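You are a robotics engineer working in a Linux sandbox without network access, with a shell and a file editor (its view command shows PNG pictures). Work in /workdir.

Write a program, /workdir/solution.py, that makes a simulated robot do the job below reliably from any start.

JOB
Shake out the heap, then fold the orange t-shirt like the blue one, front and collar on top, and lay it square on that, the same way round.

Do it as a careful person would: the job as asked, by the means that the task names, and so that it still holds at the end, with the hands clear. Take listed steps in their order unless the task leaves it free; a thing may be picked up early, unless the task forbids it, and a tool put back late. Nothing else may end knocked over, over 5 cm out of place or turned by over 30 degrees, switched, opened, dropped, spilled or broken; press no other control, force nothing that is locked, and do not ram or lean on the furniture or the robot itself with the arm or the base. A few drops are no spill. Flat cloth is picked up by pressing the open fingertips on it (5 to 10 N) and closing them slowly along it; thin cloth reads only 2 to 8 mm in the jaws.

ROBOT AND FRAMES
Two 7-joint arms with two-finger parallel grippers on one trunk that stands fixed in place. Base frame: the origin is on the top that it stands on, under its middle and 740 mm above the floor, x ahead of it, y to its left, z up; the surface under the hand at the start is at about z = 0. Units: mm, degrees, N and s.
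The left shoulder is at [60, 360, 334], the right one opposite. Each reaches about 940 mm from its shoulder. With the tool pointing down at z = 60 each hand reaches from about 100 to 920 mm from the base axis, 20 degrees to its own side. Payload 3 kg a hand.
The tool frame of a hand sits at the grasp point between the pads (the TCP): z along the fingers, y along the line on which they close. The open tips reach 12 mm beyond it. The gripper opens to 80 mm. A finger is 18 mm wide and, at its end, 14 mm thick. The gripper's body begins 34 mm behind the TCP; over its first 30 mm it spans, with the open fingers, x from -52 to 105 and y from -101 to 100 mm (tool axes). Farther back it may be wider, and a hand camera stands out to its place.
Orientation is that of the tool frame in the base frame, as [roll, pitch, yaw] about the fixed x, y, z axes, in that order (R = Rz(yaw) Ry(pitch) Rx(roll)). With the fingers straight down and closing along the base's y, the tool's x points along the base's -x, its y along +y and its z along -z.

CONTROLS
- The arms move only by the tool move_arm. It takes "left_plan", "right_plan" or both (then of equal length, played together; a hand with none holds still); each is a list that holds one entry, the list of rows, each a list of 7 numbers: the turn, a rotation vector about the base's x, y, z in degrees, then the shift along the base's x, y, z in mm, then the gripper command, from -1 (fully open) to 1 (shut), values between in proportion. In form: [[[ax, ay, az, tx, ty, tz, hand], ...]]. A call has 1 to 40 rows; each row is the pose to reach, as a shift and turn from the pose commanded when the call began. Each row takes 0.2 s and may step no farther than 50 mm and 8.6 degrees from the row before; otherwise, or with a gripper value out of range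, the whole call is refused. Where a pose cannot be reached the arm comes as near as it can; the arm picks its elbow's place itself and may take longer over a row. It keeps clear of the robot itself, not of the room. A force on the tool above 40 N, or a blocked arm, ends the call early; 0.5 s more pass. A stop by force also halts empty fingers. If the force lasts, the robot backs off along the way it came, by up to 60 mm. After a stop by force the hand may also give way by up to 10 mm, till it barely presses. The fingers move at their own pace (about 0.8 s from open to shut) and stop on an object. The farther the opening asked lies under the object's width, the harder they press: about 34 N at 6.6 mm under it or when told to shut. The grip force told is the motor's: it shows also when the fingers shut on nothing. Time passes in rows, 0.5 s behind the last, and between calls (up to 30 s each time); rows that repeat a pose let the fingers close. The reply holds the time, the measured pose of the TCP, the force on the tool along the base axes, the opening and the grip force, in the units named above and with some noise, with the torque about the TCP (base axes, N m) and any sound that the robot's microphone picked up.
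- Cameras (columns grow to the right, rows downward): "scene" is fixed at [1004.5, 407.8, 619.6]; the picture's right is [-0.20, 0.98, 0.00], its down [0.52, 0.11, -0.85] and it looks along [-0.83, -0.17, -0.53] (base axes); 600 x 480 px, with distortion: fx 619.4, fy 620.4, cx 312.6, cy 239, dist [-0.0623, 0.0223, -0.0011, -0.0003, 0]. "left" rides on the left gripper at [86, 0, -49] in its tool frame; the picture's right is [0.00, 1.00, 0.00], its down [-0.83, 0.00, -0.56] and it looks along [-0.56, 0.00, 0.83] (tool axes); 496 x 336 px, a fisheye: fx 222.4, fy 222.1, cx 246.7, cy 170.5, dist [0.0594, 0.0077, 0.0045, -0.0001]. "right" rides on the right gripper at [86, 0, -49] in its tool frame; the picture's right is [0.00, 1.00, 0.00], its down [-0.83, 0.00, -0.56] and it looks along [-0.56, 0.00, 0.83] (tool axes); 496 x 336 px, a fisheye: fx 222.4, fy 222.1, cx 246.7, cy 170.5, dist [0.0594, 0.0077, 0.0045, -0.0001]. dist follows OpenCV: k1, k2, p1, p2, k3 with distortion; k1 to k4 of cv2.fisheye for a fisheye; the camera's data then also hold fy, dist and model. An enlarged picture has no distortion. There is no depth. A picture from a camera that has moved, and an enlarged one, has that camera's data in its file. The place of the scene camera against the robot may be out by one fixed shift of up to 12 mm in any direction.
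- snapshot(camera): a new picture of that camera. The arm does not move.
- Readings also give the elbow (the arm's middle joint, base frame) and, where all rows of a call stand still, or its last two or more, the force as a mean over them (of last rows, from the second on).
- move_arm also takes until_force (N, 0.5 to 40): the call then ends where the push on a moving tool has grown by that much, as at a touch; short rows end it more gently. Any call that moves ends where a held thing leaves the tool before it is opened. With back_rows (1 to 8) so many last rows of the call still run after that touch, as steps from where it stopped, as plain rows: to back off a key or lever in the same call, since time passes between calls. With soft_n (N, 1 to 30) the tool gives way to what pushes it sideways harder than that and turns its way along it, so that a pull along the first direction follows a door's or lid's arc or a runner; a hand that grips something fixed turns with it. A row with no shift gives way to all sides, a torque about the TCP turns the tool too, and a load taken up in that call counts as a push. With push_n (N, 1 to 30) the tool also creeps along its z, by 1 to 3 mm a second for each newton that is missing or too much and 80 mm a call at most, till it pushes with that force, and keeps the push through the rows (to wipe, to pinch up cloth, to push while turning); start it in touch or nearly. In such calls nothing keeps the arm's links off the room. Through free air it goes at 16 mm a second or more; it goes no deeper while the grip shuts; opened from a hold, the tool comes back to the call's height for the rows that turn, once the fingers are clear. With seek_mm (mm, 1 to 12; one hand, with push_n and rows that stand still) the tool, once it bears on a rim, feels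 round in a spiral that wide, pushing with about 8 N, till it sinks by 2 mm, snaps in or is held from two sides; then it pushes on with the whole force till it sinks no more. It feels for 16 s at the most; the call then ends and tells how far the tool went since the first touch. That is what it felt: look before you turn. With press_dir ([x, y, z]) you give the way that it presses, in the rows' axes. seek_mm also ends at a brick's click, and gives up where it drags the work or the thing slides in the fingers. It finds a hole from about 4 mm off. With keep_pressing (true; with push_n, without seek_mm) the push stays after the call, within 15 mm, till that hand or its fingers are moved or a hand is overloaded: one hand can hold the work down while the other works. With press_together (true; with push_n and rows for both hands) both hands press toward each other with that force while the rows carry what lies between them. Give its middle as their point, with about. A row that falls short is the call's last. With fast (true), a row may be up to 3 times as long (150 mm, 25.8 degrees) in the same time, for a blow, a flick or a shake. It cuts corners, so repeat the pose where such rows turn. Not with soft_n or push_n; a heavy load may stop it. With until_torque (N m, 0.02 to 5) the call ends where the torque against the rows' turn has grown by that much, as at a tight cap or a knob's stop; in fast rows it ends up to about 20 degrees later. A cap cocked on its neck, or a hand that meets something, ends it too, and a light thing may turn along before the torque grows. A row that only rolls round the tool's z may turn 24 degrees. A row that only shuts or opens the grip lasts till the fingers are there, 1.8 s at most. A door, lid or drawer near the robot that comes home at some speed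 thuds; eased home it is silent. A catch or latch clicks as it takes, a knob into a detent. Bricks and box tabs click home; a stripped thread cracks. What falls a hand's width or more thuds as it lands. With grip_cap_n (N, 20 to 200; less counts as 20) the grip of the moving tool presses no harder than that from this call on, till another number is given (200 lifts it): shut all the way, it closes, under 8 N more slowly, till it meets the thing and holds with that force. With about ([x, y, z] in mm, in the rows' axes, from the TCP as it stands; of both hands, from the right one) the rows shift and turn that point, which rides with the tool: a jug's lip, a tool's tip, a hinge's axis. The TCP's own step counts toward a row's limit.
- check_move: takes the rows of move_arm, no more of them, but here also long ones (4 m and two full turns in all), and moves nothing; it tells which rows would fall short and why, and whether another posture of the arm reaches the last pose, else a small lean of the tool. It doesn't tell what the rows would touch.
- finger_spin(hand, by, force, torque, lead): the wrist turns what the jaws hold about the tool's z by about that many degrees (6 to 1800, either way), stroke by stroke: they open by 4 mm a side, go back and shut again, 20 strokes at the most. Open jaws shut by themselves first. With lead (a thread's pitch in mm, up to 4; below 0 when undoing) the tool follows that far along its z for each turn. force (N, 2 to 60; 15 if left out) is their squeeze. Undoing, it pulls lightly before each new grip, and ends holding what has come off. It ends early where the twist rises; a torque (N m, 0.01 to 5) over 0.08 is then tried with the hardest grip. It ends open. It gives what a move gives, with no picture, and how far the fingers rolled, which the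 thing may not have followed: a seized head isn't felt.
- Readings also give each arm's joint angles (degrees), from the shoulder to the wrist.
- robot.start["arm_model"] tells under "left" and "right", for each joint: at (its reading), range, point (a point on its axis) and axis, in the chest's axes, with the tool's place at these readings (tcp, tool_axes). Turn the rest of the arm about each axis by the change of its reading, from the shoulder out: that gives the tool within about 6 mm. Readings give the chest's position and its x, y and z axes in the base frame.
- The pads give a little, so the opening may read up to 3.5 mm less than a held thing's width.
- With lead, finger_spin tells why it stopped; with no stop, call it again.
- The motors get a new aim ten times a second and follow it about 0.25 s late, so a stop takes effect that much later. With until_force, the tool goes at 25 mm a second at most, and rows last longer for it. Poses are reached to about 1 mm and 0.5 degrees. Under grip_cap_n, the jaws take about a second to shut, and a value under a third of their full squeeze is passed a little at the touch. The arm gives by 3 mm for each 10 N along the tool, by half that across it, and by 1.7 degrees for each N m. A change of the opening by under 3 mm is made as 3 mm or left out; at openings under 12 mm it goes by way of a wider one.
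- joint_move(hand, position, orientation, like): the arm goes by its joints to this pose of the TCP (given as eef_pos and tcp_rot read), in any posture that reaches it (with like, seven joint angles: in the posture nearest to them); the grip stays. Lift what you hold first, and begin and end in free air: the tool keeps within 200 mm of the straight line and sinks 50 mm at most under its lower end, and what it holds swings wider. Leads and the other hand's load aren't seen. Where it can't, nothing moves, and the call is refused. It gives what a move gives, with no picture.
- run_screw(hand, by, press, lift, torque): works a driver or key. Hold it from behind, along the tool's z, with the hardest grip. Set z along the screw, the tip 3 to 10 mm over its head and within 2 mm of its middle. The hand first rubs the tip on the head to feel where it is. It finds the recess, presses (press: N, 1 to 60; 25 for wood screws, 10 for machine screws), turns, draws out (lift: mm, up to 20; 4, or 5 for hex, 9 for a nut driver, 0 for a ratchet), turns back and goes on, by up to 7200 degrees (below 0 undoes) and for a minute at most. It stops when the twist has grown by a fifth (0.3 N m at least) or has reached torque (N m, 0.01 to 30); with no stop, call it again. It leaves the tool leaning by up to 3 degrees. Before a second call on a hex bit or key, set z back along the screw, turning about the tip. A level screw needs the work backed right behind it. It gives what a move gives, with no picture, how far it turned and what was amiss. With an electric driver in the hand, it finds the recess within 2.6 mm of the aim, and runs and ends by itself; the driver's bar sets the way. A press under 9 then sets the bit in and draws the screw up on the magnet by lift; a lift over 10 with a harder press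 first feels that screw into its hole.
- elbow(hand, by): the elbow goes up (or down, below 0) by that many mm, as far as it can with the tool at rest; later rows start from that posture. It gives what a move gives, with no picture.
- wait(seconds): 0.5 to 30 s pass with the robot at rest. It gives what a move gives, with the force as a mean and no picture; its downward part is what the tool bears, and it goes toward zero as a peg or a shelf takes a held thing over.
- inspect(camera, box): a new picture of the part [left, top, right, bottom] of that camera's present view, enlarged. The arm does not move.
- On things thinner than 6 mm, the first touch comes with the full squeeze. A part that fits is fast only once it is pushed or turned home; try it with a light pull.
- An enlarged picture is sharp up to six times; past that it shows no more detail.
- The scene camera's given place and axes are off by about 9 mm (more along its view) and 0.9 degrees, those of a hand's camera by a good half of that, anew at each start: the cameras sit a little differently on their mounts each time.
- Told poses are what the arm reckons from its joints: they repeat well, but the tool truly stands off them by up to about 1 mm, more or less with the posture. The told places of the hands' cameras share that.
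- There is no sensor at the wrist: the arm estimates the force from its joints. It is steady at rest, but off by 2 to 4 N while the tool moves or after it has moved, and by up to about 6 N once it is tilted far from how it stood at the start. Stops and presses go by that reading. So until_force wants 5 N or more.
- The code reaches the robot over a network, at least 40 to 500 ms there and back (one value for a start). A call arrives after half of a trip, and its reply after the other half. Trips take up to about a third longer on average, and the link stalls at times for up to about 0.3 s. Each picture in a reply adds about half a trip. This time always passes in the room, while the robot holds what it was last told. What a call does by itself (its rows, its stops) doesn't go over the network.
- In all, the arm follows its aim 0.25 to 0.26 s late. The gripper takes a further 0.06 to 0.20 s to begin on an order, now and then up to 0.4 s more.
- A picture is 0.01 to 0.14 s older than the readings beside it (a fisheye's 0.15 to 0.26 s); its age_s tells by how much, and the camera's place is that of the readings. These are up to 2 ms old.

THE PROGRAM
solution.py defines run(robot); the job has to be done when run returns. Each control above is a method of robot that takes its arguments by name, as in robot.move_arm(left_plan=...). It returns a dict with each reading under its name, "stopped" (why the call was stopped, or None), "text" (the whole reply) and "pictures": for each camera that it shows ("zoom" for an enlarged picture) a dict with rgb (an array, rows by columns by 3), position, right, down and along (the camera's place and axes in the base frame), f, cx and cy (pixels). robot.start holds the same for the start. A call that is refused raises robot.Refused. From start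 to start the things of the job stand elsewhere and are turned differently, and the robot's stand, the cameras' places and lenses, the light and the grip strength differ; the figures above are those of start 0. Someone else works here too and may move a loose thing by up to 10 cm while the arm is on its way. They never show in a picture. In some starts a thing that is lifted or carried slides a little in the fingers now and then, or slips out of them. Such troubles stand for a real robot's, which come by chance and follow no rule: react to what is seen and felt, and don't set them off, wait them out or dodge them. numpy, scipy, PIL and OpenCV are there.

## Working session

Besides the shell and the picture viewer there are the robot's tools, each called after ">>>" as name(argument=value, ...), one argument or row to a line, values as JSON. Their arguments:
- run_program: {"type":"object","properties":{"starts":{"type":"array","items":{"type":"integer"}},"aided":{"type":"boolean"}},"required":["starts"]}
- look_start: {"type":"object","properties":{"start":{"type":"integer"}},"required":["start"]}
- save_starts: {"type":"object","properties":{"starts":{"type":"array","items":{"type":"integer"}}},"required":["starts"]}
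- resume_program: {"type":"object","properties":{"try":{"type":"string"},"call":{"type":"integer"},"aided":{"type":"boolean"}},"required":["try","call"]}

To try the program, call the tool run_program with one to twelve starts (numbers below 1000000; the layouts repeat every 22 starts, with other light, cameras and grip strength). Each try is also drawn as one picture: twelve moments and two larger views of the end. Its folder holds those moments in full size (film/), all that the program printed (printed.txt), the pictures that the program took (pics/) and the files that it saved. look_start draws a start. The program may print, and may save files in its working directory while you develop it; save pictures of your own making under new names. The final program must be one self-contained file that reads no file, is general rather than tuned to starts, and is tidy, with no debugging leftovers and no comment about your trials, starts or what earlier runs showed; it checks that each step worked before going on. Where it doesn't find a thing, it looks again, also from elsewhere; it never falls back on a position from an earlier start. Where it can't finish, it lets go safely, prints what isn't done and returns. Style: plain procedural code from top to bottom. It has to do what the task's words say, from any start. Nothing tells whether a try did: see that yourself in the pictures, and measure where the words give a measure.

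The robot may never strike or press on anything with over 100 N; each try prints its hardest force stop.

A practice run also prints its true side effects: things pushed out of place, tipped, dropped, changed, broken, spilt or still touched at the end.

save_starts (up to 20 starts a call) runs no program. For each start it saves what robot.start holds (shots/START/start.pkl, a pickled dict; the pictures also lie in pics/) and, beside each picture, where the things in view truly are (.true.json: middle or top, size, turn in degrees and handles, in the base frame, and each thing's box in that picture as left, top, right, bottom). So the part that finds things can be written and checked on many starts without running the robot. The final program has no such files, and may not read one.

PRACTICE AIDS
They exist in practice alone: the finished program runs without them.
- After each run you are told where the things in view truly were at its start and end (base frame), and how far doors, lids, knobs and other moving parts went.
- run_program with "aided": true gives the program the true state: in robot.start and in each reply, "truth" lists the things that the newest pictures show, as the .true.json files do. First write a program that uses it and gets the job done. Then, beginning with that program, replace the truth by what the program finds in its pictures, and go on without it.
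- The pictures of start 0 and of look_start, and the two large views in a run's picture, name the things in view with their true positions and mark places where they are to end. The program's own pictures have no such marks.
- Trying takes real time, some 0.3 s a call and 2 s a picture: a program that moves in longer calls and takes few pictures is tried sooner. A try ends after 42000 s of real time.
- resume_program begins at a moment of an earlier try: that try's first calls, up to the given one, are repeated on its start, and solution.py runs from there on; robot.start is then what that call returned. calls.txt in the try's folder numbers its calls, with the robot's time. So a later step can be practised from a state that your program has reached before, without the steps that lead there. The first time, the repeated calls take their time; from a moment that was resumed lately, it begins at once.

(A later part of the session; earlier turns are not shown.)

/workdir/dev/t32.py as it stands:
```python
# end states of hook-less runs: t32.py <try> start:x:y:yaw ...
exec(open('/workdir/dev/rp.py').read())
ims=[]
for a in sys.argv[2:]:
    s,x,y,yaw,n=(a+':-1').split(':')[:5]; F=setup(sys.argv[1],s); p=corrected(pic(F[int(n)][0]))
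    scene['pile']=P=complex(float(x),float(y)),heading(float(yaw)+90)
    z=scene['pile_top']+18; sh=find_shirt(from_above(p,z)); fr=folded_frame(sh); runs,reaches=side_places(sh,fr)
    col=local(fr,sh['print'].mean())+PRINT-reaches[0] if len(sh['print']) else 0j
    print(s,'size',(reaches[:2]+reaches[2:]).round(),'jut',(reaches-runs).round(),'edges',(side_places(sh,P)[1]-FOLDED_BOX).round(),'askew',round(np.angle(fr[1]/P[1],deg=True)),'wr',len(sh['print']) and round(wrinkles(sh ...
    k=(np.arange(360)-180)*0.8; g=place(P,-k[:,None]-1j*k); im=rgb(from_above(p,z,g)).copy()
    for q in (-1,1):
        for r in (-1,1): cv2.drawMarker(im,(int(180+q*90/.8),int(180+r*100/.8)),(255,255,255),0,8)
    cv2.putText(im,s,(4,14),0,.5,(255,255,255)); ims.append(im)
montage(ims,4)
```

>>> run_program(
  starts=[1347,1350,1342,1345,1348,1349,1351,1355,1358,1359,1362,1363],
)

```text
start 1347: the program ran to its end; ended at 1550 s after 598 calls; force stops 0; side effects: none; picture: runs/075_start1347/film.png
truly, at the start (base frame, mm): orange t-shirt middle [339.0, 199.0, 33.0], its own corners (two of the hem, then the upper outer ends) [[306.0, 100.0, 3.0], [365.0, 167.0, 1.0], [438.0, 208.0, 4.0], [243.0, 228.0, 1.0]], the middle of its top edge [363.0, 297.0, 11.0], 23% lying open; folded blue t-shirt middle [514.0, -12.0, 30.0], turned 128.0 degrees; folded yellow t-shirt middle [514.0, -18.0, 10.0], turned 126.0 degrees
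truly, at the end (base frame, mm): orange t-shirt middle [535.0, -3.0, 58.0], its own corners (two of the hem, then the upper outer ends) [[511.0, -56.0, 42.0], [457.0, -8.0, 50.0], [536.0, -44.0, 66.0], [507.0, -33.0, 42.0]], the middle of its top edge [447.0, -81.0, 46.0], 27% lying open; folded blue t-shirt middle [527.0, -9.0, 30.0], turned 129.0 degrees
step broken off: stopped in row 7 (left hand): the held thing left the tool; the commanded pose is now the measured one
folding it anew: its size differs from the blue one's
folding it anew: it lies askew
step broken off: the right hand holds no cloth
The orange t-shirt lies folded on the blue one.

start 1350: the program ran to its end; ended at 319 s after 152 calls; force stops 0; side effects: none; picture: runs/075_start1350/film.png
truly, at the start (base frame, mm): orange t-shirt middle [369.0, 369.0, 33.0], its own corners (two of the hem, then the upper outer ends) [[306.0, 287.0, 3.0], [384.0, 330.0, 1.0], [466.0, 344.0, 4.0], [289.0, 429.0, 1.0]], the middle of its top edge [426.0, 453.0, 11.0], 23% lying open; folded blue t-shirt middle [547.0, 167.0, 30.0], turned 141.0 degrees; folded yellow t-shirt middle [549.0, 157.0, 10.0], turned 138.0 degrees
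truly, at the end (base frame, mm): orange t-shirt middle [540.0, 174.0, 58.0], its own corners (two of the hem, then the upper outer ends) [[517.0, 90.0, 50.0], [478.0, 155.0, 46.0], [541.0, 193.0, 52.0], [499.0, 134.0, 55.0]], the middle of its top edge [473.0, 89.0, 32.0], 27% lying open; folded blue t-shirt middle [549.0, 168.0, 30.0], turned 141.0 degrees
The orange t-shirt lies folded on the blue one.

start 1342: the program ran to its end; ended at 346 s after 160 calls; force stops 0; side effects: none; picture: runs/075_start1342/film.png
truly, at the start (base frame, mm): orange t-shirt middle [400.0, 246.0, 33.0], its own corners (two of the hem, then the upper outer ends) [[334.0, 166.0, 3.0], [413.0, 207.0, 1.0], [496.0, 218.0, 4.0], [322.0, 308.0, 1.0]], the middle of its top edge [459.0, 328.0, 11.0], 23% lying open; folded blue t-shirt middle [537.0, -4.0, 30.0], turned 136.0 degrees; folded yellow t-shirt middle [536.0, -12.0, 10.0], turned 133.0 degrees
truly, at the end (base frame, mm): orange t-shirt middle [551.0, 15.0, 60.0], its own corners (two of the hem, then the upper outer ends) [[543.0, -59.0, 55.0], [465.0, 14.0, 45.0], [528.0, -33.0, 57.0], [566.0, 9.0, 62.0]], the middle of its top edge [458.0, -65.0, 43.0], 27% lying open; folded blue t-shirt middle [537.0, -4.0, 30.0], turned 136.0 degrees
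step broken off: stopped in row 5 (left hand): the arm was blocked (arm near the other arm); the commanded pose is now the measured one
The orange t-shirt lies folded on the blue one.

start 1345: the program ran to its end; ended at 2103 s after 905 calls; force stops 0; side effects: toddler pile was pushed out of place; picture: runs/075_start1345/film.png
truly, at the start (base frame, mm): orange t-shirt middle [188.0, 156.0, 33.0], its own corners (two of the hem, then the upper outer ends) [[152.0, 58.0, 3.0], [213.0, 123.0, 1.0], [288.0, 161.0, 4.0], [93.0, 189.0, 1.0]], the middle of its top edge [216.0, 253.0, 11.0], 23% lying open; folded blue t-shirt middle [394.0, 12.0, 30.0], turned 151.0 degrees; folded yellow t-shirt middle [398.0, 2.0, 10.0], turned 148.0 degrees
truly, at the end (base frame, mm): orange t-shirt middle [458.0, 73.0, 58.0], its own corners (two of the hem, then the upper outer ends) [[456.0, -27.0, 47.0], [395.0, 42.0, 45.0], [451.0, 42.0, 59.0], [427.0, 22.0, 54.0]], the middle of its top edge [394.0, -5.0, 42.0], 27% lying open; folded blue t-shirt middle [451.0, 62.0, 30.0], turned 142.0 degrees; folded yellow t-shirt middle [445.0, 59.0, 10.0], turned 142.0 degrees
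step broken off: the left hand holds no cloth
step broken off: the left hand holds no cloth
The orange t-shirt lies folded on the blue one.
Not done: the pile is not back in its place.

start 1348: the program ran to its end; ended at 548 s after 243 calls; force stops 0; side effects: none; picture: runs/075_start1348/film.png
truly, at the start (base frame, mm): orange t-shirt middle [367.0, 222.0, 33.0], its own corners (two of the hem, then the upper outer ends) [[318.0, 130.0, 3.0], [387.0, 186.0, 1.0], [467.0, 213.0, 4.0], [278.0, 268.0, 1.0]], the middle of its top edge [409.0, 314.0, 11.0], 23% lying open; folded blue t-shirt middle [513.0, -7.0, 30.0], turned 146.0 degrees; folded yellow t-shirt middle [517.0, -17.0, 10.0], turned 144.0 degrees
truly, at the end (base frame, mm): orange t-shirt middle [526.0, 2.0, 61.0], its own corners (two of the hem, then the upper outer ends) [[504.0, -84.0, 51.0], [454.0, -33.0, 55.0], [527.0, -30.0, 73.0], [563.0, -60.0, 55.0]], the middle of its top edge [474.0, -87.0, 42.0], 26% lying open; folded blue t-shirt middle [518.0, -6.0, 30.0], turned 147.0 degrees
step broken off: the right hand holds no cloth
The orange t-shirt lies folded on the blue one.

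start 1349: the program ran to its end; ended at 365 s after 160 calls; force stops 0; side effects: none; picture: runs/075_start1349/film.png
truly, at the start (base frame, mm): orange t-shirt middle [332.0, 256.0, 33.0], its own corners (two of the hem, then the upper outer ends) [[314.0, 154.0, 3.0], [362.0, 228.0, 1.0], [429.0, 280.0, 4.0], [232.0, 271.0, 1.0]], the middle of its top edge [341.0, 357.0, 11.0], 23% lying open; folded blue t-shirt middle [431.0, -2.0, 30.0], turned 134.0 degrees; folded yellow t-shirt middle [431.0, -10.0, 10.0], turned 131.0 degrees
truly, at the end (base frame, mm): orange t-shirt middle [441.0, 15.0, 57.0], its own corners (two of the hem, then the upper outer ends) [[416.0, -70.0, 42.0], [370.0, 16.0, 48.0], [400.0, -32.0, 59.0], [385.0, -4.0, 53.0]], the middle of its top edge [362.0, -59.0, 42.0], 29% lying open; folded blue t-shirt middle [436.0, 8.0, 30.0], turned 125.0 degrees
The orange t-shirt lies folded on the blue one.

start 1351: the program ran to its end; ended at 1516 s after 693 calls; force stops 0; side effects: none; picture: runs/075_start1351/film.png
truly, at the start (base frame, mm): orange t-shirt middle [316.0, 286.0, 33.0], its own corners (two of the hem, then the upper outer ends) [[266.0, 194.0, 3.0], [336.0, 249.0, 1.0], [415.0, 276.0, 4.0], [227.0, 332.0, 1.0]], the middle of its top edge [358.0, 378.0, 11.0], 23% lying open; folded blue t-shirt middle [419.0, 40.0, 30.0], turned 118.0 degrees; folded yellow t-shirt middle [419.0, 36.0, 10.0], turned 115.0 degrees
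truly, at the end (base frame, mm): orange t-shirt middle [431.0, 56.0, 58.0], its own corners (two of the hem, then the upper outer ends) [[398.0, -14.0, 64.0], [354.0, 53.0, 52.0], [400.0, 28.0, 57.0], [429.0, 34.0, 58.0]], the middle of its top edge [349.0, -22.0, 40.0], 30% lying open; folded blue t-shirt middle [424.0, 55.0, 30.0], turned 124.0 degrees
step broken off: the right hand holds no cloth
step broken off: no room for the pinch
step broken off: no room for the pinch
folding it anew: it is not smooth
folding it anew: it is not smooth
step broken off: the left hand holds no cloth
The orange t-shirt lies folded on the blue one.

start 1355: the program ran to its end; ended at 2105 s after 956 calls; force stops 0; side effects: none; picture: runs/075_start1355/film.png
truly, at the start (base frame, mm): orange t-shirt middle [413.0, 271.0, 33.0], its own corners (two of the hem, then the upper outer ends) [[374.0, 175.0, 3.0], [437.0, 238.0, 1.0], [513.0, 273.0, 4.0], [320.0, 307.0, 1.0]], the middle of its top edge [445.0, 367.0, 11.0], 23% lying open; folded blue t-shirt middle [573.0, 39.0, 30.0], turned 124.0 degrees; folded yellow t-shirt middle [573.0, 33.0, 10.0], turned 121.0 degrees
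truly, at the end (base frame, mm): orange t-shirt middle [615.0, 43.0, 57.0], its own corners (two of the hem, then the upper outer ends) [[582.0, -41.0, 52.0], [528.0, 31.0, 49.0], [607.0, 4.0, 63.0], [555.0, 23.0, 49.0]], the middle of its top edge [531.0, -13.0, 42.0], 26% lying open; folded blue t-shirt middle [606.0, 36.0, 30.0], turned 124.0 degrees
folding it anew: it is not smooth
step broken off: the right hand holds no cloth
step broken off: the right hand holds no cloth
while letting go: stopped in row 1 (left hand): the arm was blocked (arm near the other arm); the commanded pose is now the measured one
Not done with the orange t-shirt: it is not smooth

start 1358: the program ran to its end; ended at 1759 s after 686 calls; force stops 0; side effects: toddler pile was pushed out of place; picture: runs/075_start1358/film.png
truly, at the start (base frame, mm): orange t-shirt middle [477.0, 292.0, 33.0], its own corners (two of the hem, then the upper outer ends) [[452.0, 191.0, 3.0], [505.0, 262.0, 1.0], [576.0, 308.0, 4.0], [379.0, 315.0, 1.0]], the middle of its top edge [495.0, 392.0, 11.0], 23% lying open; folded blue t-shirt middle [607.0, 86.0, 30.0], turned 120.0 degrees; folded yellow t-shirt middle [606.0, 80.0, 10.0], turned 118.0 degrees
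truly, at the end (base frame, mm): orange t-shirt middle [682.0, 129.0, 59.0], its own corners (two of the hem, then the upper outer ends) [[647.0, 53.0, 58.0], [596.0, 97.0, 44.0], [690.0, 104.0, 60.0], [736.0, 101.0, 57.0]], the middle of its top edge [613.0, 45.0, 42.0], 25% lying open; folded blue t-shirt middle [673.0, 129.0, 30.0], turned 138.0 degrees
step broken off: the right hand holds no cloth
folding it anew: a part of it sticks out; it is not smooth; its collar is out of place
The orange t-shirt lies folded on the blue one.

start 1359: the program ran to its end; ended at 337 s after 173 calls; force stops 0; side effects: none; picture: runs/075_start1359/film.png
truly, at the start (base frame, mm): orange t-shirt middle [537.0, -342.0, 33.0], its own corners (two of the hem, then the upper outer ends) [[450.0, -286.0, 3.0], [499.0, -360.0, 1.0], [520.0, -441.0, 4.0], [590.0, -257.0, 1.0]], the middle of its top edge [625.0, -391.0, 11.0], 23% lying open; folded blue t-shirt middle [363.0, -539.0, 30.0], turned 47.0 degrees; folded yellow t-shirt middle [354.0, -538.0, 10.0], turned 44.0 degrees
truly, at the end (base frame, mm): orange t-shirt middle [385.0, -533.0, 55.0], its own corners (two of the hem, then the upper outer ends) [[276.0, -538.0, 45.0], [358.0, -454.0, 47.0], [330.0, -530.0, 62.0], [346.0, -496.0, 55.0]], the middle of its top edge [299.0, -467.0, 42.0], 29% lying open; folded blue t-shirt middle [377.0, -535.0, 30.0], turned 57.0 degrees
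The orange t-shirt lies folded on the blue one.

start 1362: the program ran to its end; ended at 649 s after 300 calls; force stops 0; side effects: none; picture: runs/075_start1362/film.png
truly, at the start (base frame, mm): orange t-shirt middle [479.0, 327.0, 33.0], its own corners (two of the hem, then the upper outer ends) [[437.0, 232.0, 3.0], [502.0, 292.0, 1.0], [579.0, 326.0, 4.0], [386.0, 365.0, 1.0]], the middle of its top edge [513.0, 422.0, 11.0], 23% lying open; folded blue t-shirt middle [661.0, 158.0, 30.0], turned 139.0 degrees; folded yellow t-shirt middle [661.0, 150.0, 10.0], turned 136.0 degrees
truly, at the end (base frame, mm): orange t-shirt middle [671.0, 172.0, 59.0], its own corners (two of the hem, then the upper outer ends) [[667.0, 82.0, 46.0], [602.0, 164.0, 51.0], [648.0, 170.0, 66.0], [635.0, 145.0, 53.0]], the middle of its top edge [609.0, 75.0, 40.0], 27% lying open; folded blue t-shirt middle [664.0, 164.0, 30.0], turned 140.0 degrees
The orange t-shirt lies folded on the blue one.

start 1363: the program ran to its end; ended at 356 s after 174 calls; force stops 0; side effects: none; picture: runs/075_start1363/film.png
truly, at the start (base frame, mm): orange t-shirt middle [396.0, 310.0, 33.0], its own corners (two of the hem, then the upper outer ends) [[327.0, 232.0, 3.0], [407.0, 270.0, 1.0], [491.0, 278.0, 4.0], [320.0, 375.0, 1.0]], the middle of its top edge [458.0, 389.0, 11.0], 23% lying open; folded blue t-shirt middle [574.0, 134.0, 30.0], turned 138.0 degrees; folded yellow t-shirt middle [574.0, 126.0, 10.0], turned 136.0 degrees
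truly, at the end (base frame, mm): orange t-shirt middle [582.0, 147.0, 57.0], its own corners (two of the hem, then the upper outer ends) [[581.0, 69.0, 45.0], [500.0, 165.0, 42.0], [545.0, 112.0, 55.0], [580.0, 145.0, 53.0]], the middle of its top edge [507.0, 54.0, 43.0], 30% lying open; folded blue t-shirt middle [574.0, 134.0, 30.0], turned 138.0 degrees
step broken off: stopped in row 10 (left hand): the held thing left the tool; the commanded pose is now the measured one
The orange t-shirt lies folded on the blue one.
```

```bash
cd /workdir && timeout 300 python3 dev/t32.py 075 1347:527:-9:129 1350:549:168:141 1342:537:-4:136 1345:451:62:142 1348:518:-6:147 1349:436:8:125 1351:424:55:124 1355:606:36:124 1358:673:129:138 1359:377:-535:57 1362:664:164:140 1363:574:134:138
```

```text
1347 size [213. 170.] jut [ 4.  7.  2. 10.] edges [14. -3.  3. -7.] askew 6 wr 0.97 collar (-5+8j) []
1350 size [205. 176.] jut [8. 5. 2. 6.] edges [ 13.  -7. -10.   3.] askew 2 wr 1.08 collar (2-3j) []
1342 size [214. 170.] jut [5. 6. 2. 4.] edges [  2. -12.  12.   3.] askew -1 wr 1.2 collar (-6-4j) []
1345 size [201. 180.] jut [9. 8. 4. 8.] edges [  7.  54.   3. -51.] askew -6 wr 0.98 collar -0j ["it lies off the pile's edges"]
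1348 size [204. 173.] jut [10. 10.  4.  7.] edges [ 2. -3.  3. -4.] askew 1 wr 0.81 collar (-2+5j) []
1349 size [215. 187.] jut [ 9. 10.  3.  7.] edges [11.  6.  6.  1.] askew 4 wr 0.82 collar (-3+9j) []
1351 size [214. 194.] jut [10.  7.  5. 11.] edges [15. 13. -0.  1.] askew 3 wr 2.1 collar (-6+6j) ['it is not smooth']
1355 size [199. 186.] jut [ 8. 11.  3. 11.] edges [-3.  4.  4.  2.] askew 3 wr 1.95 collar (4-2j) ['it is not smooth']
1358 size [196. 184.] jut [ 6.  7.  5. 20.] edges [ 4.  7. -6. -4.] askew 4 wr 2.06 collar (-1-2j) ['a part of it sticks out', 'it is not smooth']
1359 size [208. 186.] jut [7. 4. 3. 7.] edges [ 6. -4.  2. 10.] askew 0 wr 1.25 collar (-5-1j) []
1362 size [212. 166.] jut [9. 4. 4. 3.] edges [12. -3.  4. -2.] askew 5 wr 1.1 collar (4+1j) []
1363 size [221. 196.] jut [ 9. 11.  5. 11.] edges [ 9.  3. 11. 14.] askew -1 wr 1.34 collar (-5+9j) []
```

View /tmp/m.png

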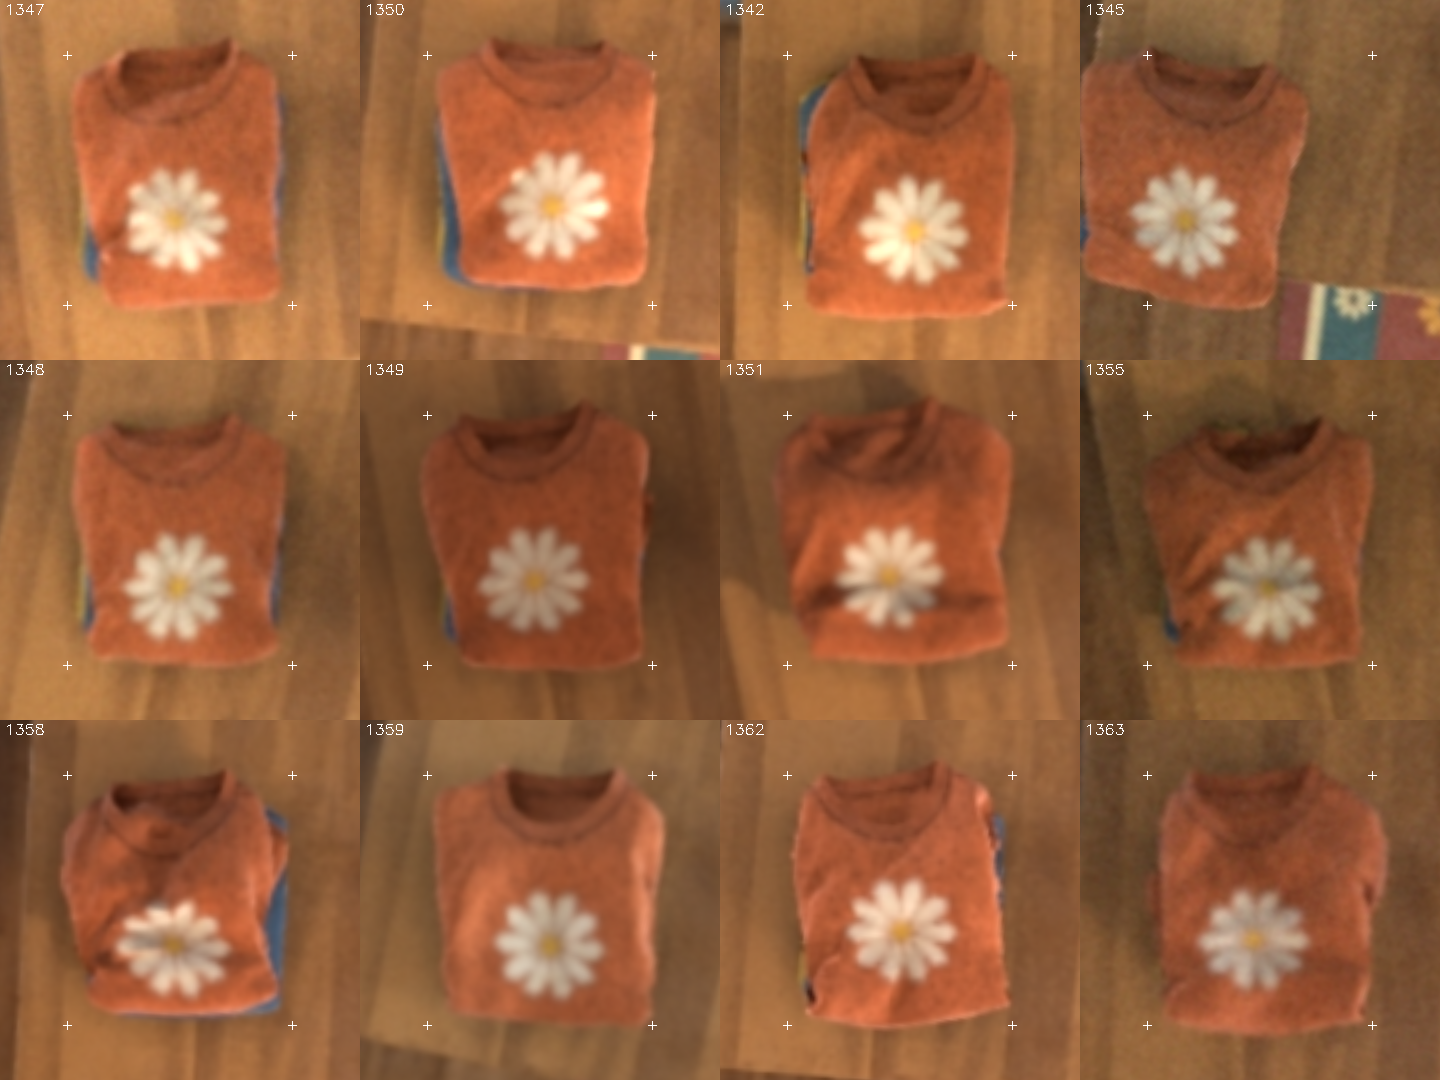

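```bash
cd /workdir && cat dev/t33.py; cat dev/t25.py; timeout 200 python3 dev/t33.py 075 1345 120 13
```

```text
# all looks of a hook-less run: t33.py <try> <start> [size] [cols] [from] [to]
exec(open('/workdir/dev/rp.py').read())
T,s=sys.argv[1:3]; A=list(map(int,sys.argv[3:]))+[150,10,0,9999][len(sys.argv)-3:]; N=A[0]
F=setup(T,s); ims=[]; i=7
while i<len(F):
    p=corrected(pic(F[i][0])); two=i+1<len(F) and F[i+1][1]==F[i][1]+1
    k=(np.arange(N)-N/2)*560/N
    if two:
        q=corrected(pic(F[i+1][0])); p['shut']=q['shut']=True; c=flat(p['position']+q['position'])/2+90; g=c-k[:,None]-1j*k
        col=np.where((g.imag>c.imag)[...,None],from_above(p,4,g),from_above(q,4,g))
    else:
        c=flat(p['position']); g=c-k[:,None]-1j*k; col=from_above(p,8,g)
    if A[2]<=F[i][2]<=A[3]:
        im=rgb(col).copy(); cv2.putText(im,f"{i} {F[i][2]:.0f}s",(2,11),0,.38,(255,255,0)); ims.append(im)
    i+=1+two
montage(ims,A[1]); print(len(ims))
# smoke test: one advance() from every saved look, against a dummy robot
exec(open('/workdir/dev/st.py').read())
import traceback,warnings,time
warnings.simplefilter('error',RuntimeWarning)
class R:
    class Refused(Exception): pass
    def rep():
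        r={'stopped':None,'time':100}
        for h in HANDS: r.update({h+'_eef_pos':P[h][0].copy(),h+'_opening':max(P[h][2],4),h+'_tcp_rot':P[h][1].as_euler('xyz',degrees=True)})
        return r
    def move_arm(fast=False,until_force=None,**pl):
        for k,rows in pl.items():
            h=k[:-5]; rows=np.array(rows[0]); assert 1<=len(rows)<=40 and abs(rows[:,6]).max()<=1
            d=np.diff(np.vstack([np.zeros(7),rows]),axis=0); r=Rotation.from_rotvec(np.vstack([np.zeros(3),rows[:,:3]]),degrees=True)
            assert length(d[:,3:6]).max()<=50*(1+2*fast) and np.degrees((r[1:]*r[:-1].inv()).magnitude()).max()<=8.6*(1+2*fast)
            P[h]=[P[h][0]+rows[-1,3:6],r[-1]*P[h][1],40*(1-rows[-1,6])]
        return R.rep()
    def joint_move(hand,position,like,orientation): P[hand][:2]=np.array(position),Rotation.from_euler('xyz',orientation,degrees=True); return R.rep()
    def wait(seconds): return R.rep()
    def snapshot(camera): return {'pictures':{camera:PIC[camera] if len(shut_hands())==2 else d['pic']}}
corrected=lambda p:p
CALLS=[]
for name in 'fold_side fold_corner fold_hem turn_over take_tip take_sleeve lay_by_hem lay_by_tips lay_in_line push_pile keep_folded'.split():
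    def w(f,name):
        def g(*a,**k): CALLS.append(name); return f(*a,**k)
        return g
    globals()[name]=w(globals()[name],name)
for T,s,n,step,rest in looks(sys.argv[1].split(','),('start','line','tips','hem','sleeve','corner','half','folded','pushed')):
    if len(sys.argv)>2 and s not in sys.argv[2].split(','): continue
    d=load(T,s,n); CALLS.clear()
    PIC=dict(zip(HANDS,pickle.load(open(sorted(glob.glob(f'/workdir/runs/{T}_start{s}/m_*.pkl'))[0],'rb'))['pics']))
    P={h:[now[h][:3].copy(),turn_of(now[h]),now[h][6]] for h in HANDS}; now.update(robot=R,reply=R.rep(),dice=np.random.default_rng(0))
    try: r=advance()
    except RuntimeError as e: r=e
    except Exception: r=traceback.format_exc()[-500:]
    print(s,n,step,*CALLS,'->',r)
81
```

View /tmp/m.png

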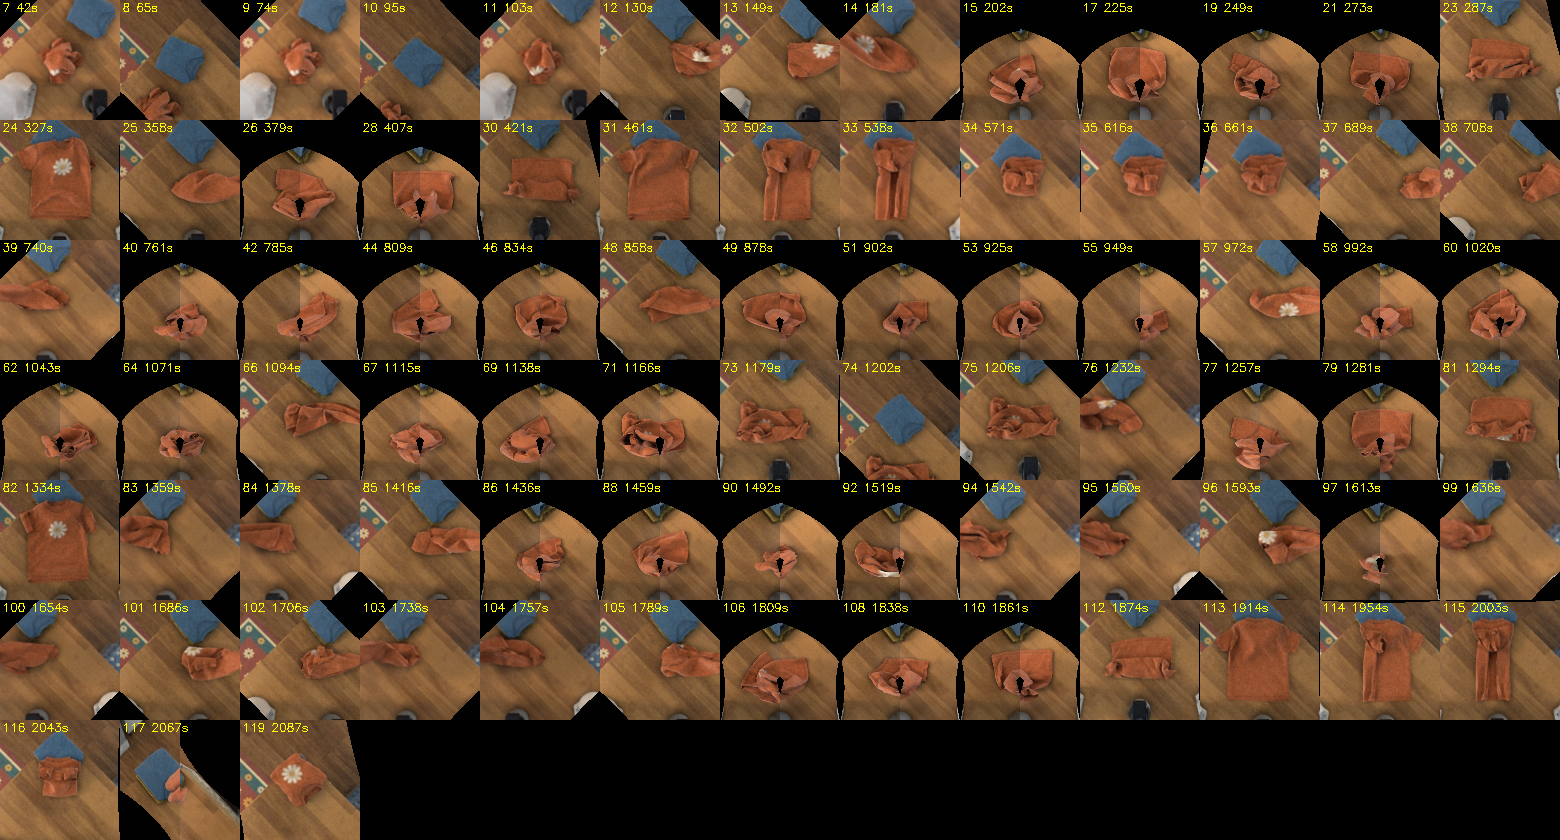

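```bash
cd /workdir && cat dev/rp.py; timeout 200 python3 dev/t33.py 075 1358 140 11; cp /tmp/m.png /tmp/m1.png; timeout 200 python3 dev/t33.py 075 1355 130 12; cp /tmp/m.png /tmp/m2.png
```

```text
# helpers for hook-less runs
import sys,json,glob,os; sys.path.insert(0,'/workdir/dev')
exec(open('/workdir/dev/st.py').read())
from PIL import Image
def pic(f):
    p=json.load(open(f.replace('.png','.json'))); p['rgb']=np.array(Image.open(f).convert('RGB')); p['hand']='left' if 'left' in f else 'right'; p['shut']=False; p['position']=np.array(p['position']); p['n']=int(os.path.basename(f).split('_')[0]); return p
def files(T,s):
    fs=sorted(glob.glob(f'/workdir/runs/{T}_start{s}/pics/*.png'),key=lambda f:int(os.path.basename(f).split('_')[0]))[3:]
    C=[l.split() for l in open(f'/workdir/runs/{T}_start{s}/calls.txt')]
    S=[(int(c[0]),float(c[1])) for c in C if c[3]=='snapshot']
    assert len(S)==len(fs),(len(S),len(fs))
    return [(f,*c) for f,c in zip(fs,S)]
def setup(T,s):
    F=files(T,s); c=f'/workdir/runs/{T}_start{s}/scene.pkl'; scene.clear(); now.update({h:PARK[h].copy() for h in HANDS},dice=np.random.default_rng(0))
    if not os.path.exists(c):
        P=[pic(f[0]) for f in F[:7]]; calibrate(P[:6]); P=[corrected(p) for p in P]
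        assert find_pile(P,blue_patch(P[:6])); find_table(P[:6]); find_shirt(median_seen([from_above(p,4) for p in P[:6]]))
        pickle.dump(dict(scene),open(c,'wb'))
    scene.update(pickle.load(open(c,'rb')),lay=(None,None),hitches=0,refolds=0); scene['needed']=scene['pile']
    return F
def rgb(col): return np.clip(np.exp(np.nan_to_num(col))*1.4,0,255).astype('u1')
def montage(ims,cols,name='/tmp/m.png'):
    ims=ims+[0*ims[0]]*(-len(ims)%cols)
    Image.fromarray(np.vstack([np.hstack(ims[i:i+cols]) for i in range(0,len(ims),cols)])).save(name)
61
82
```

View /tmp/m1.png

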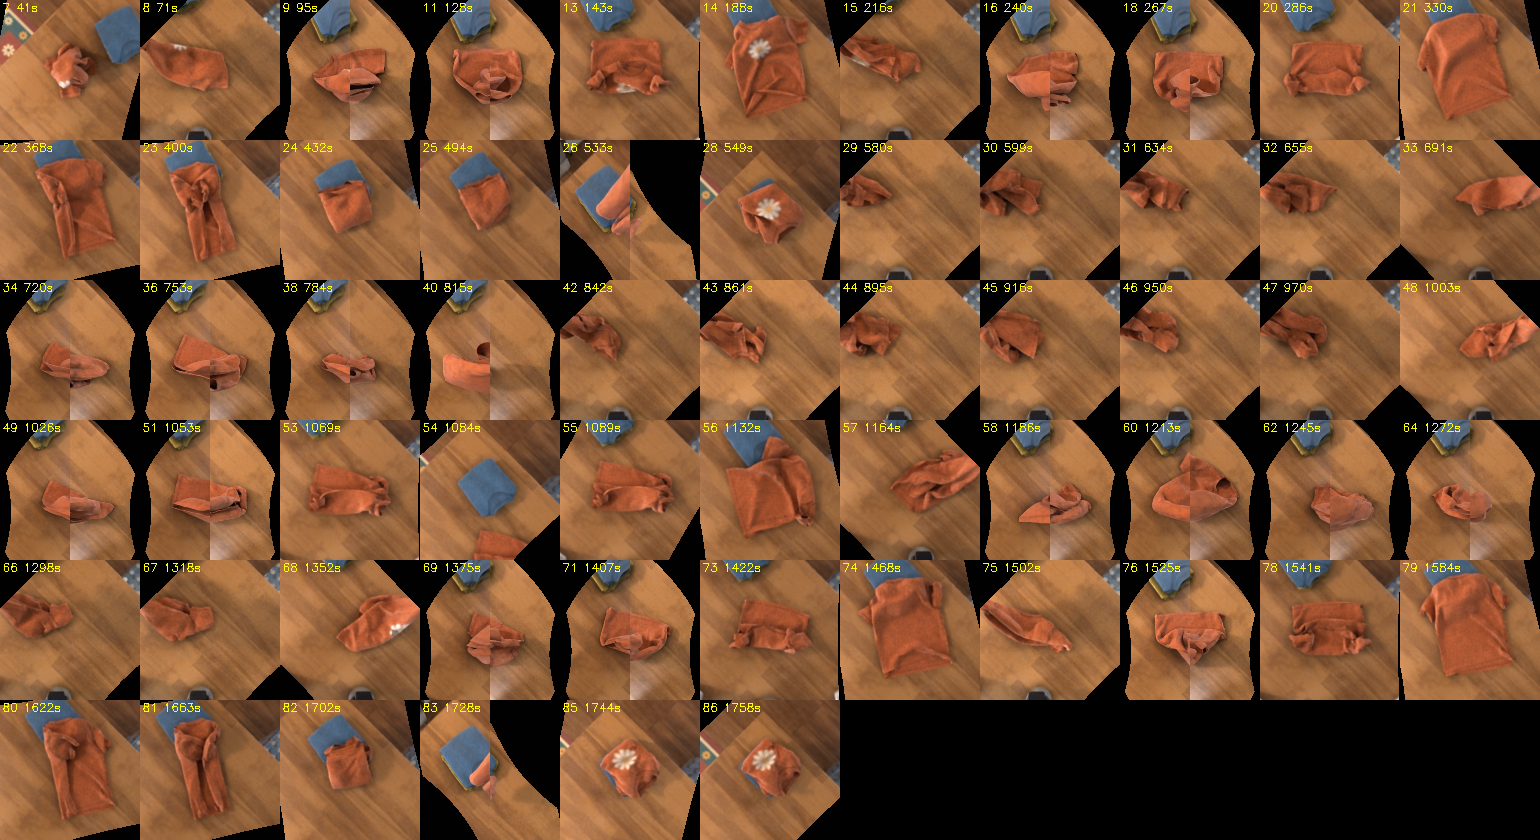

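View /tmp/m2.png

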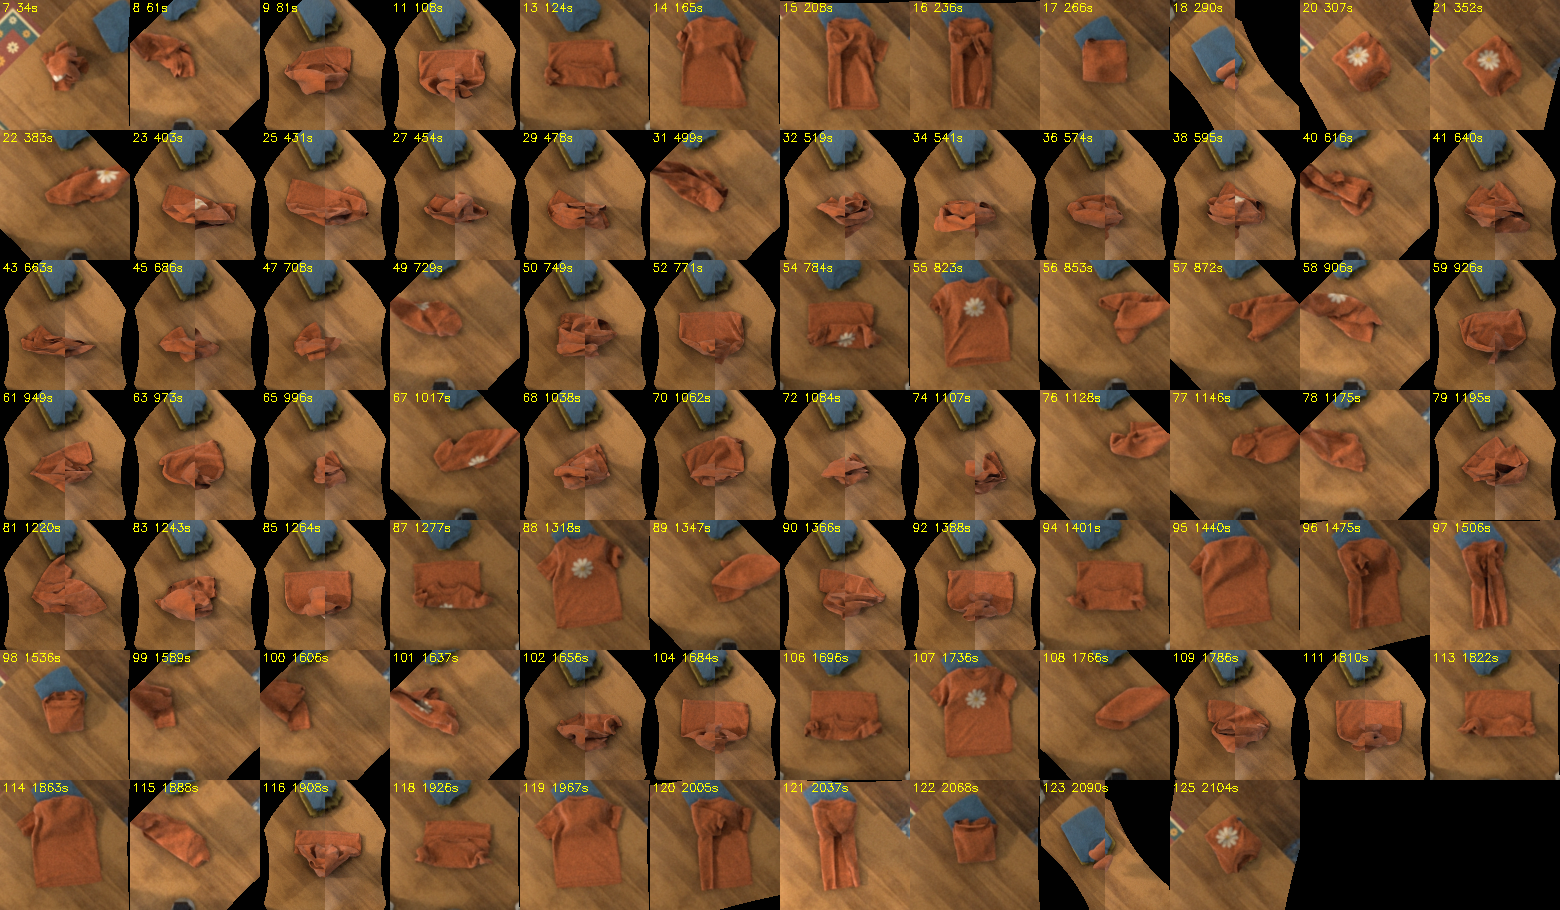

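```bash
cd /workdir && timeout 200 python3 dev/t33.py 075 1351 130 12; cp /tmp/m.png /tmp/m1.png; timeout 200 python3 dev/t33.py 075 1347 130 12; cp /tmp/m.png /tmp/m2.png; cat dev/t32.py dev/t35.py; sed -n 1,3p runs/075_start1358/calls.txt | cut -c1-400
```

```text
63
49
# end states of hook-less runs: t32.py <try> start:x:y:yaw ...
exec(open('/workdir/dev/rp.py').read())
ims=[]
for a in sys.argv[2:]:
    s,x,y,yaw,n=(a+':-1').split(':')[:5]; F=setup(sys.argv[1],s); p=corrected(pic(F[int(n)][0]))
    scene['pile']=P=complex(float(x),float(y)),heading(float(yaw)+90)
    z=scene['pile_top']+18; sh=find_shirt(from_above(p,z)); fr=folded_frame(sh); runs,reaches=side_places(sh,fr)
    col=local(fr,sh['print'].mean())+PRINT-reaches[0] if len(sh['print']) else 0j
    print(s,'size',(reaches[:2]+reaches[2:]).round(),'jut',(reaches-runs).round(),'edges',(side_places(sh,P)[1]-FOLDED_BOX).round(),'askew',round(np.angle(fr[1]/P[1],deg=True)),'wr',len(sh['print']) and round(wrinkles(sh,fr),2),'collar',np.round(col),faults(sh,fr,0))
    k=(np.arange(360)-180)*0.8; g=place(P,-k[:,None]-1j*k); im=rgb(from_above(p,z,g)).copy()
    for q in (-1,1):
        for r in (-1,1): cv2.drawMarker(im,(int(180+q*90/.8),int(180+r*100/.8)),(255,255,255),0,8)
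    cv2.putText(im,s,(4,14),0,.5,(255,255,255)); ims.append(im)
montage(ims,4)
# chosen looks, centred on the shirt: t35.py <size> <cols> <mm> try:start:n,n ...
exec(open('/workdir/dev/rp.py').read())
N=int(sys.argv[1]); ims=[]
for a in sys.argv[4:]:
    T,s,ns=a.split(':'); F=setup(T,s)
    for i in map(int,ns.split(',')):
        p=corrected(pic(F[i][0])); sh=find_shirt(from_above(p,20)); k=(np.arange(N)-N/2)*float(sys.argv[3])/N
        im=rgb(from_above(p,20,sh['middle']-k[:,None]-1j*k)).copy(); cv2.putText(im,f"{s} {i} {F[i][2]:.0f}s",(2,11),0,.4,(255,255,0)); ims.append(im)
montage(ims,int(sys.argv[2]))
1 2.0 s joint_move
2 5.2 s joint_move
3 6.7 s wait
```

View /tmp/m1.png

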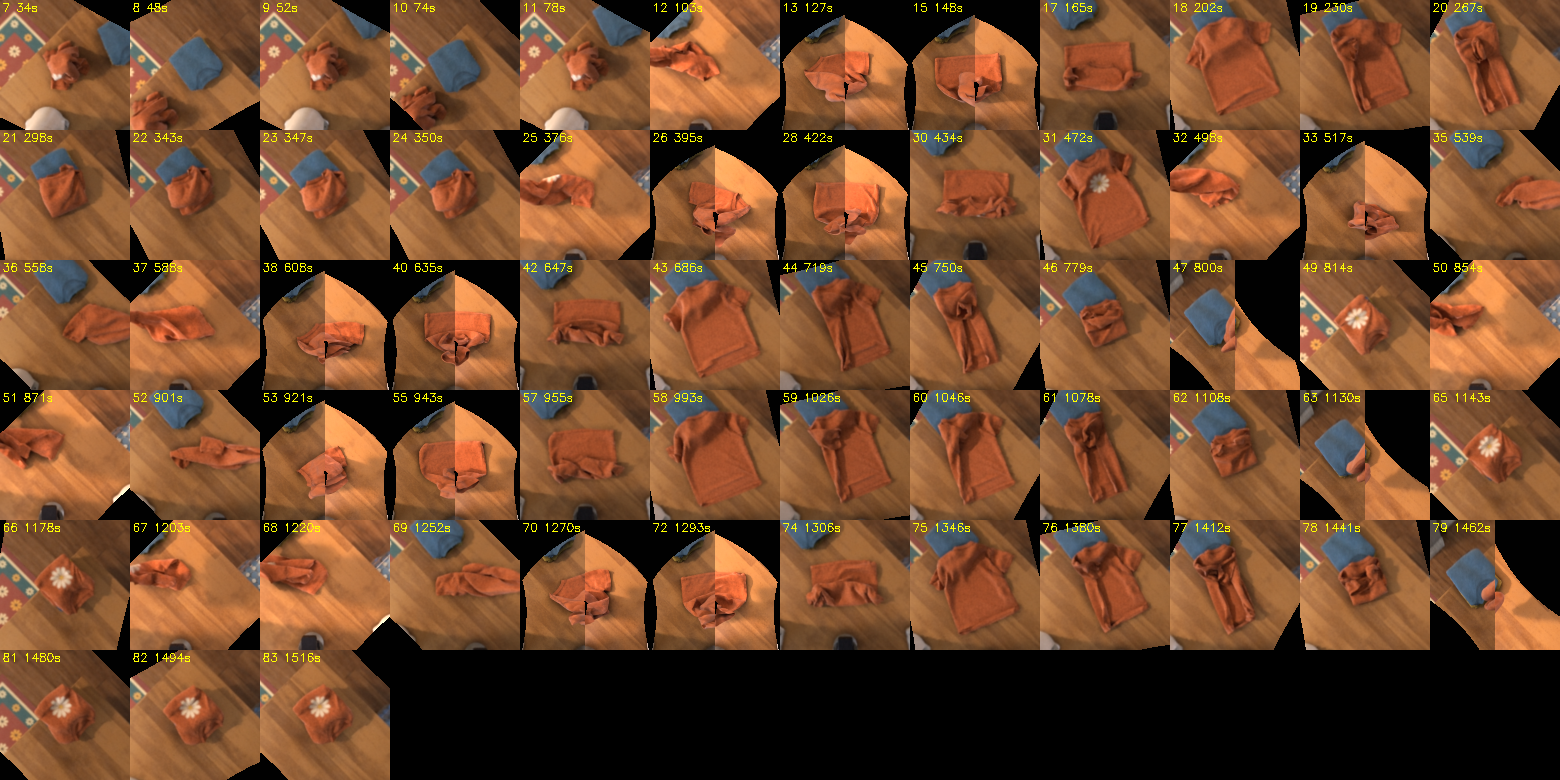

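View /tmp/m2.png

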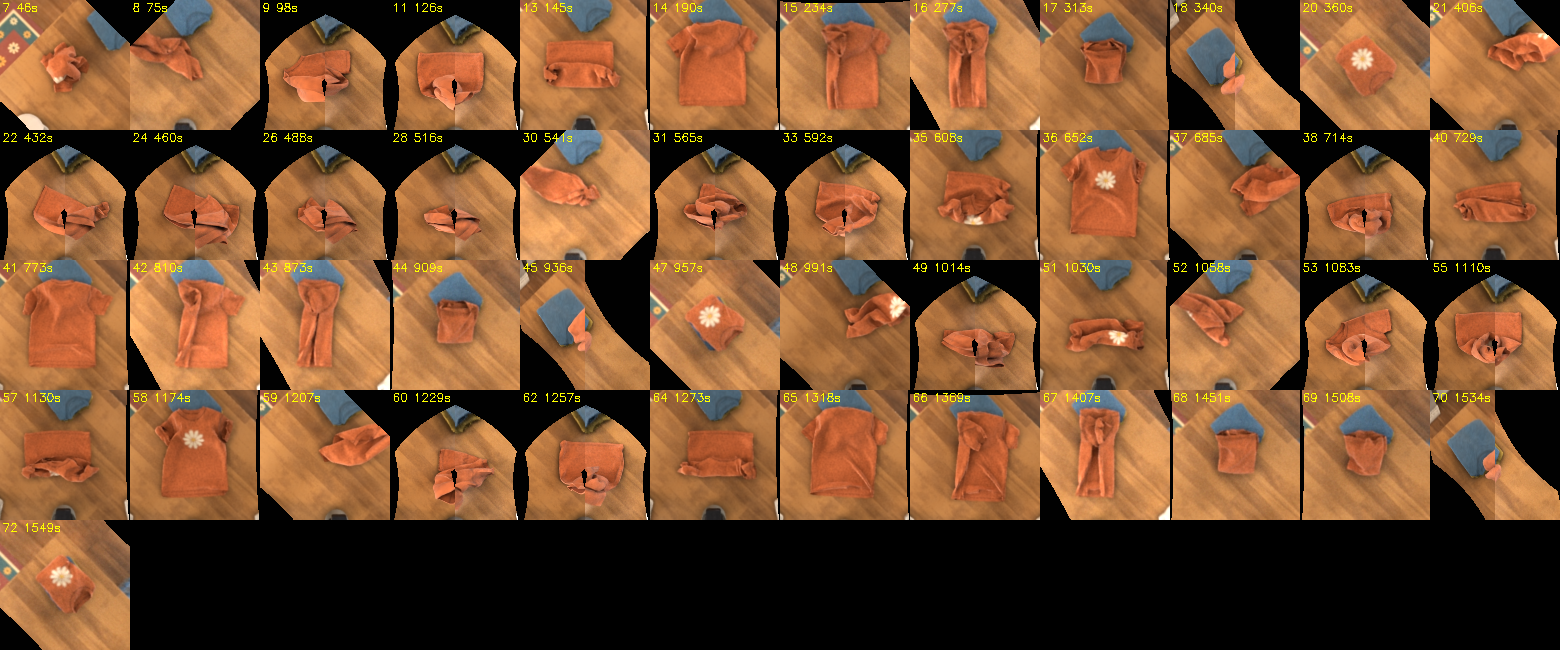

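```bash
cd /workdir && ls runs/075_start1345 runs/075_start1345/film; awk '$2>565 && $2<665' runs/075_start1345/calls.txt | cut -c1-200 | tr '\n' ';'; echo; timeout 200 python3 dev/t35.py 310 5 300 075:1345:34,35,36,116 075:1358:24,25,82 075:1351:21,22,46,62,78 075:1347:17,68,69 075:1355:17,98,122
```

```text
runs/075_start1345:
calls.txt
film
film.png
pics
printed.txt
scene.pkl
solution.py

runs/075_start1345/film:
00_0s.png
01_55s.png
02_122s.png
03_194s.png
04_308s.png
05_479s.png
06_732s.png
07_902s.png
08_1115s.png
09_1374s.png
10_1785s.png
11_2103s.png
241 567.3 s joint_move;242 570.0 s joint_move;243 571.2 s wait;244 571.4 s snapshot;245 575.7 s joint_move;246 578.9 s joint_move;247 581.4 s move_arm;248 584.0 s move_arm;249 586.1 s move_arm;250 587.5 s move_arm;251 590.5 s move_arm;252 592.6 s move_arm;253 594.0 s move_arm;254 597.0 s move_arm;255 599.2 s move_arm;256 601.0 s move_arm;257 602.3 s wait;258 603.8 s move_arm;259 605.2 s move_arm;260 606.7 s move_arm;261 608.1 s move_arm;262 611.2 s joint_move;263 614.3 s joint_move;264 615.5 s wait;265 615.8 s snapshot;266 620.0 s joint_move;267 623.1 s joint_move;268 624.9 s move_arm;269 627.5 s move_arm;270 630.2 s move_arm;271 632.1 s move_arm;272 635.1 s move_arm;273 637.3 s move_arm;274 638.6 s move_arm;275 641.7 s move_arm;276 644.3 s move_arm;277 645.6 s move_arm;278 646.9 s wait;279 648.6 s move_arm;280 650.0 s move_arm;281 651.6 s move_arm;282 652.9 s move_arm;283 656.3 s joint_move;284 659.4 s joint_move;285 660.7 s wait;286 660.9 s snapshot;287 664.7 s joint_move;
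```

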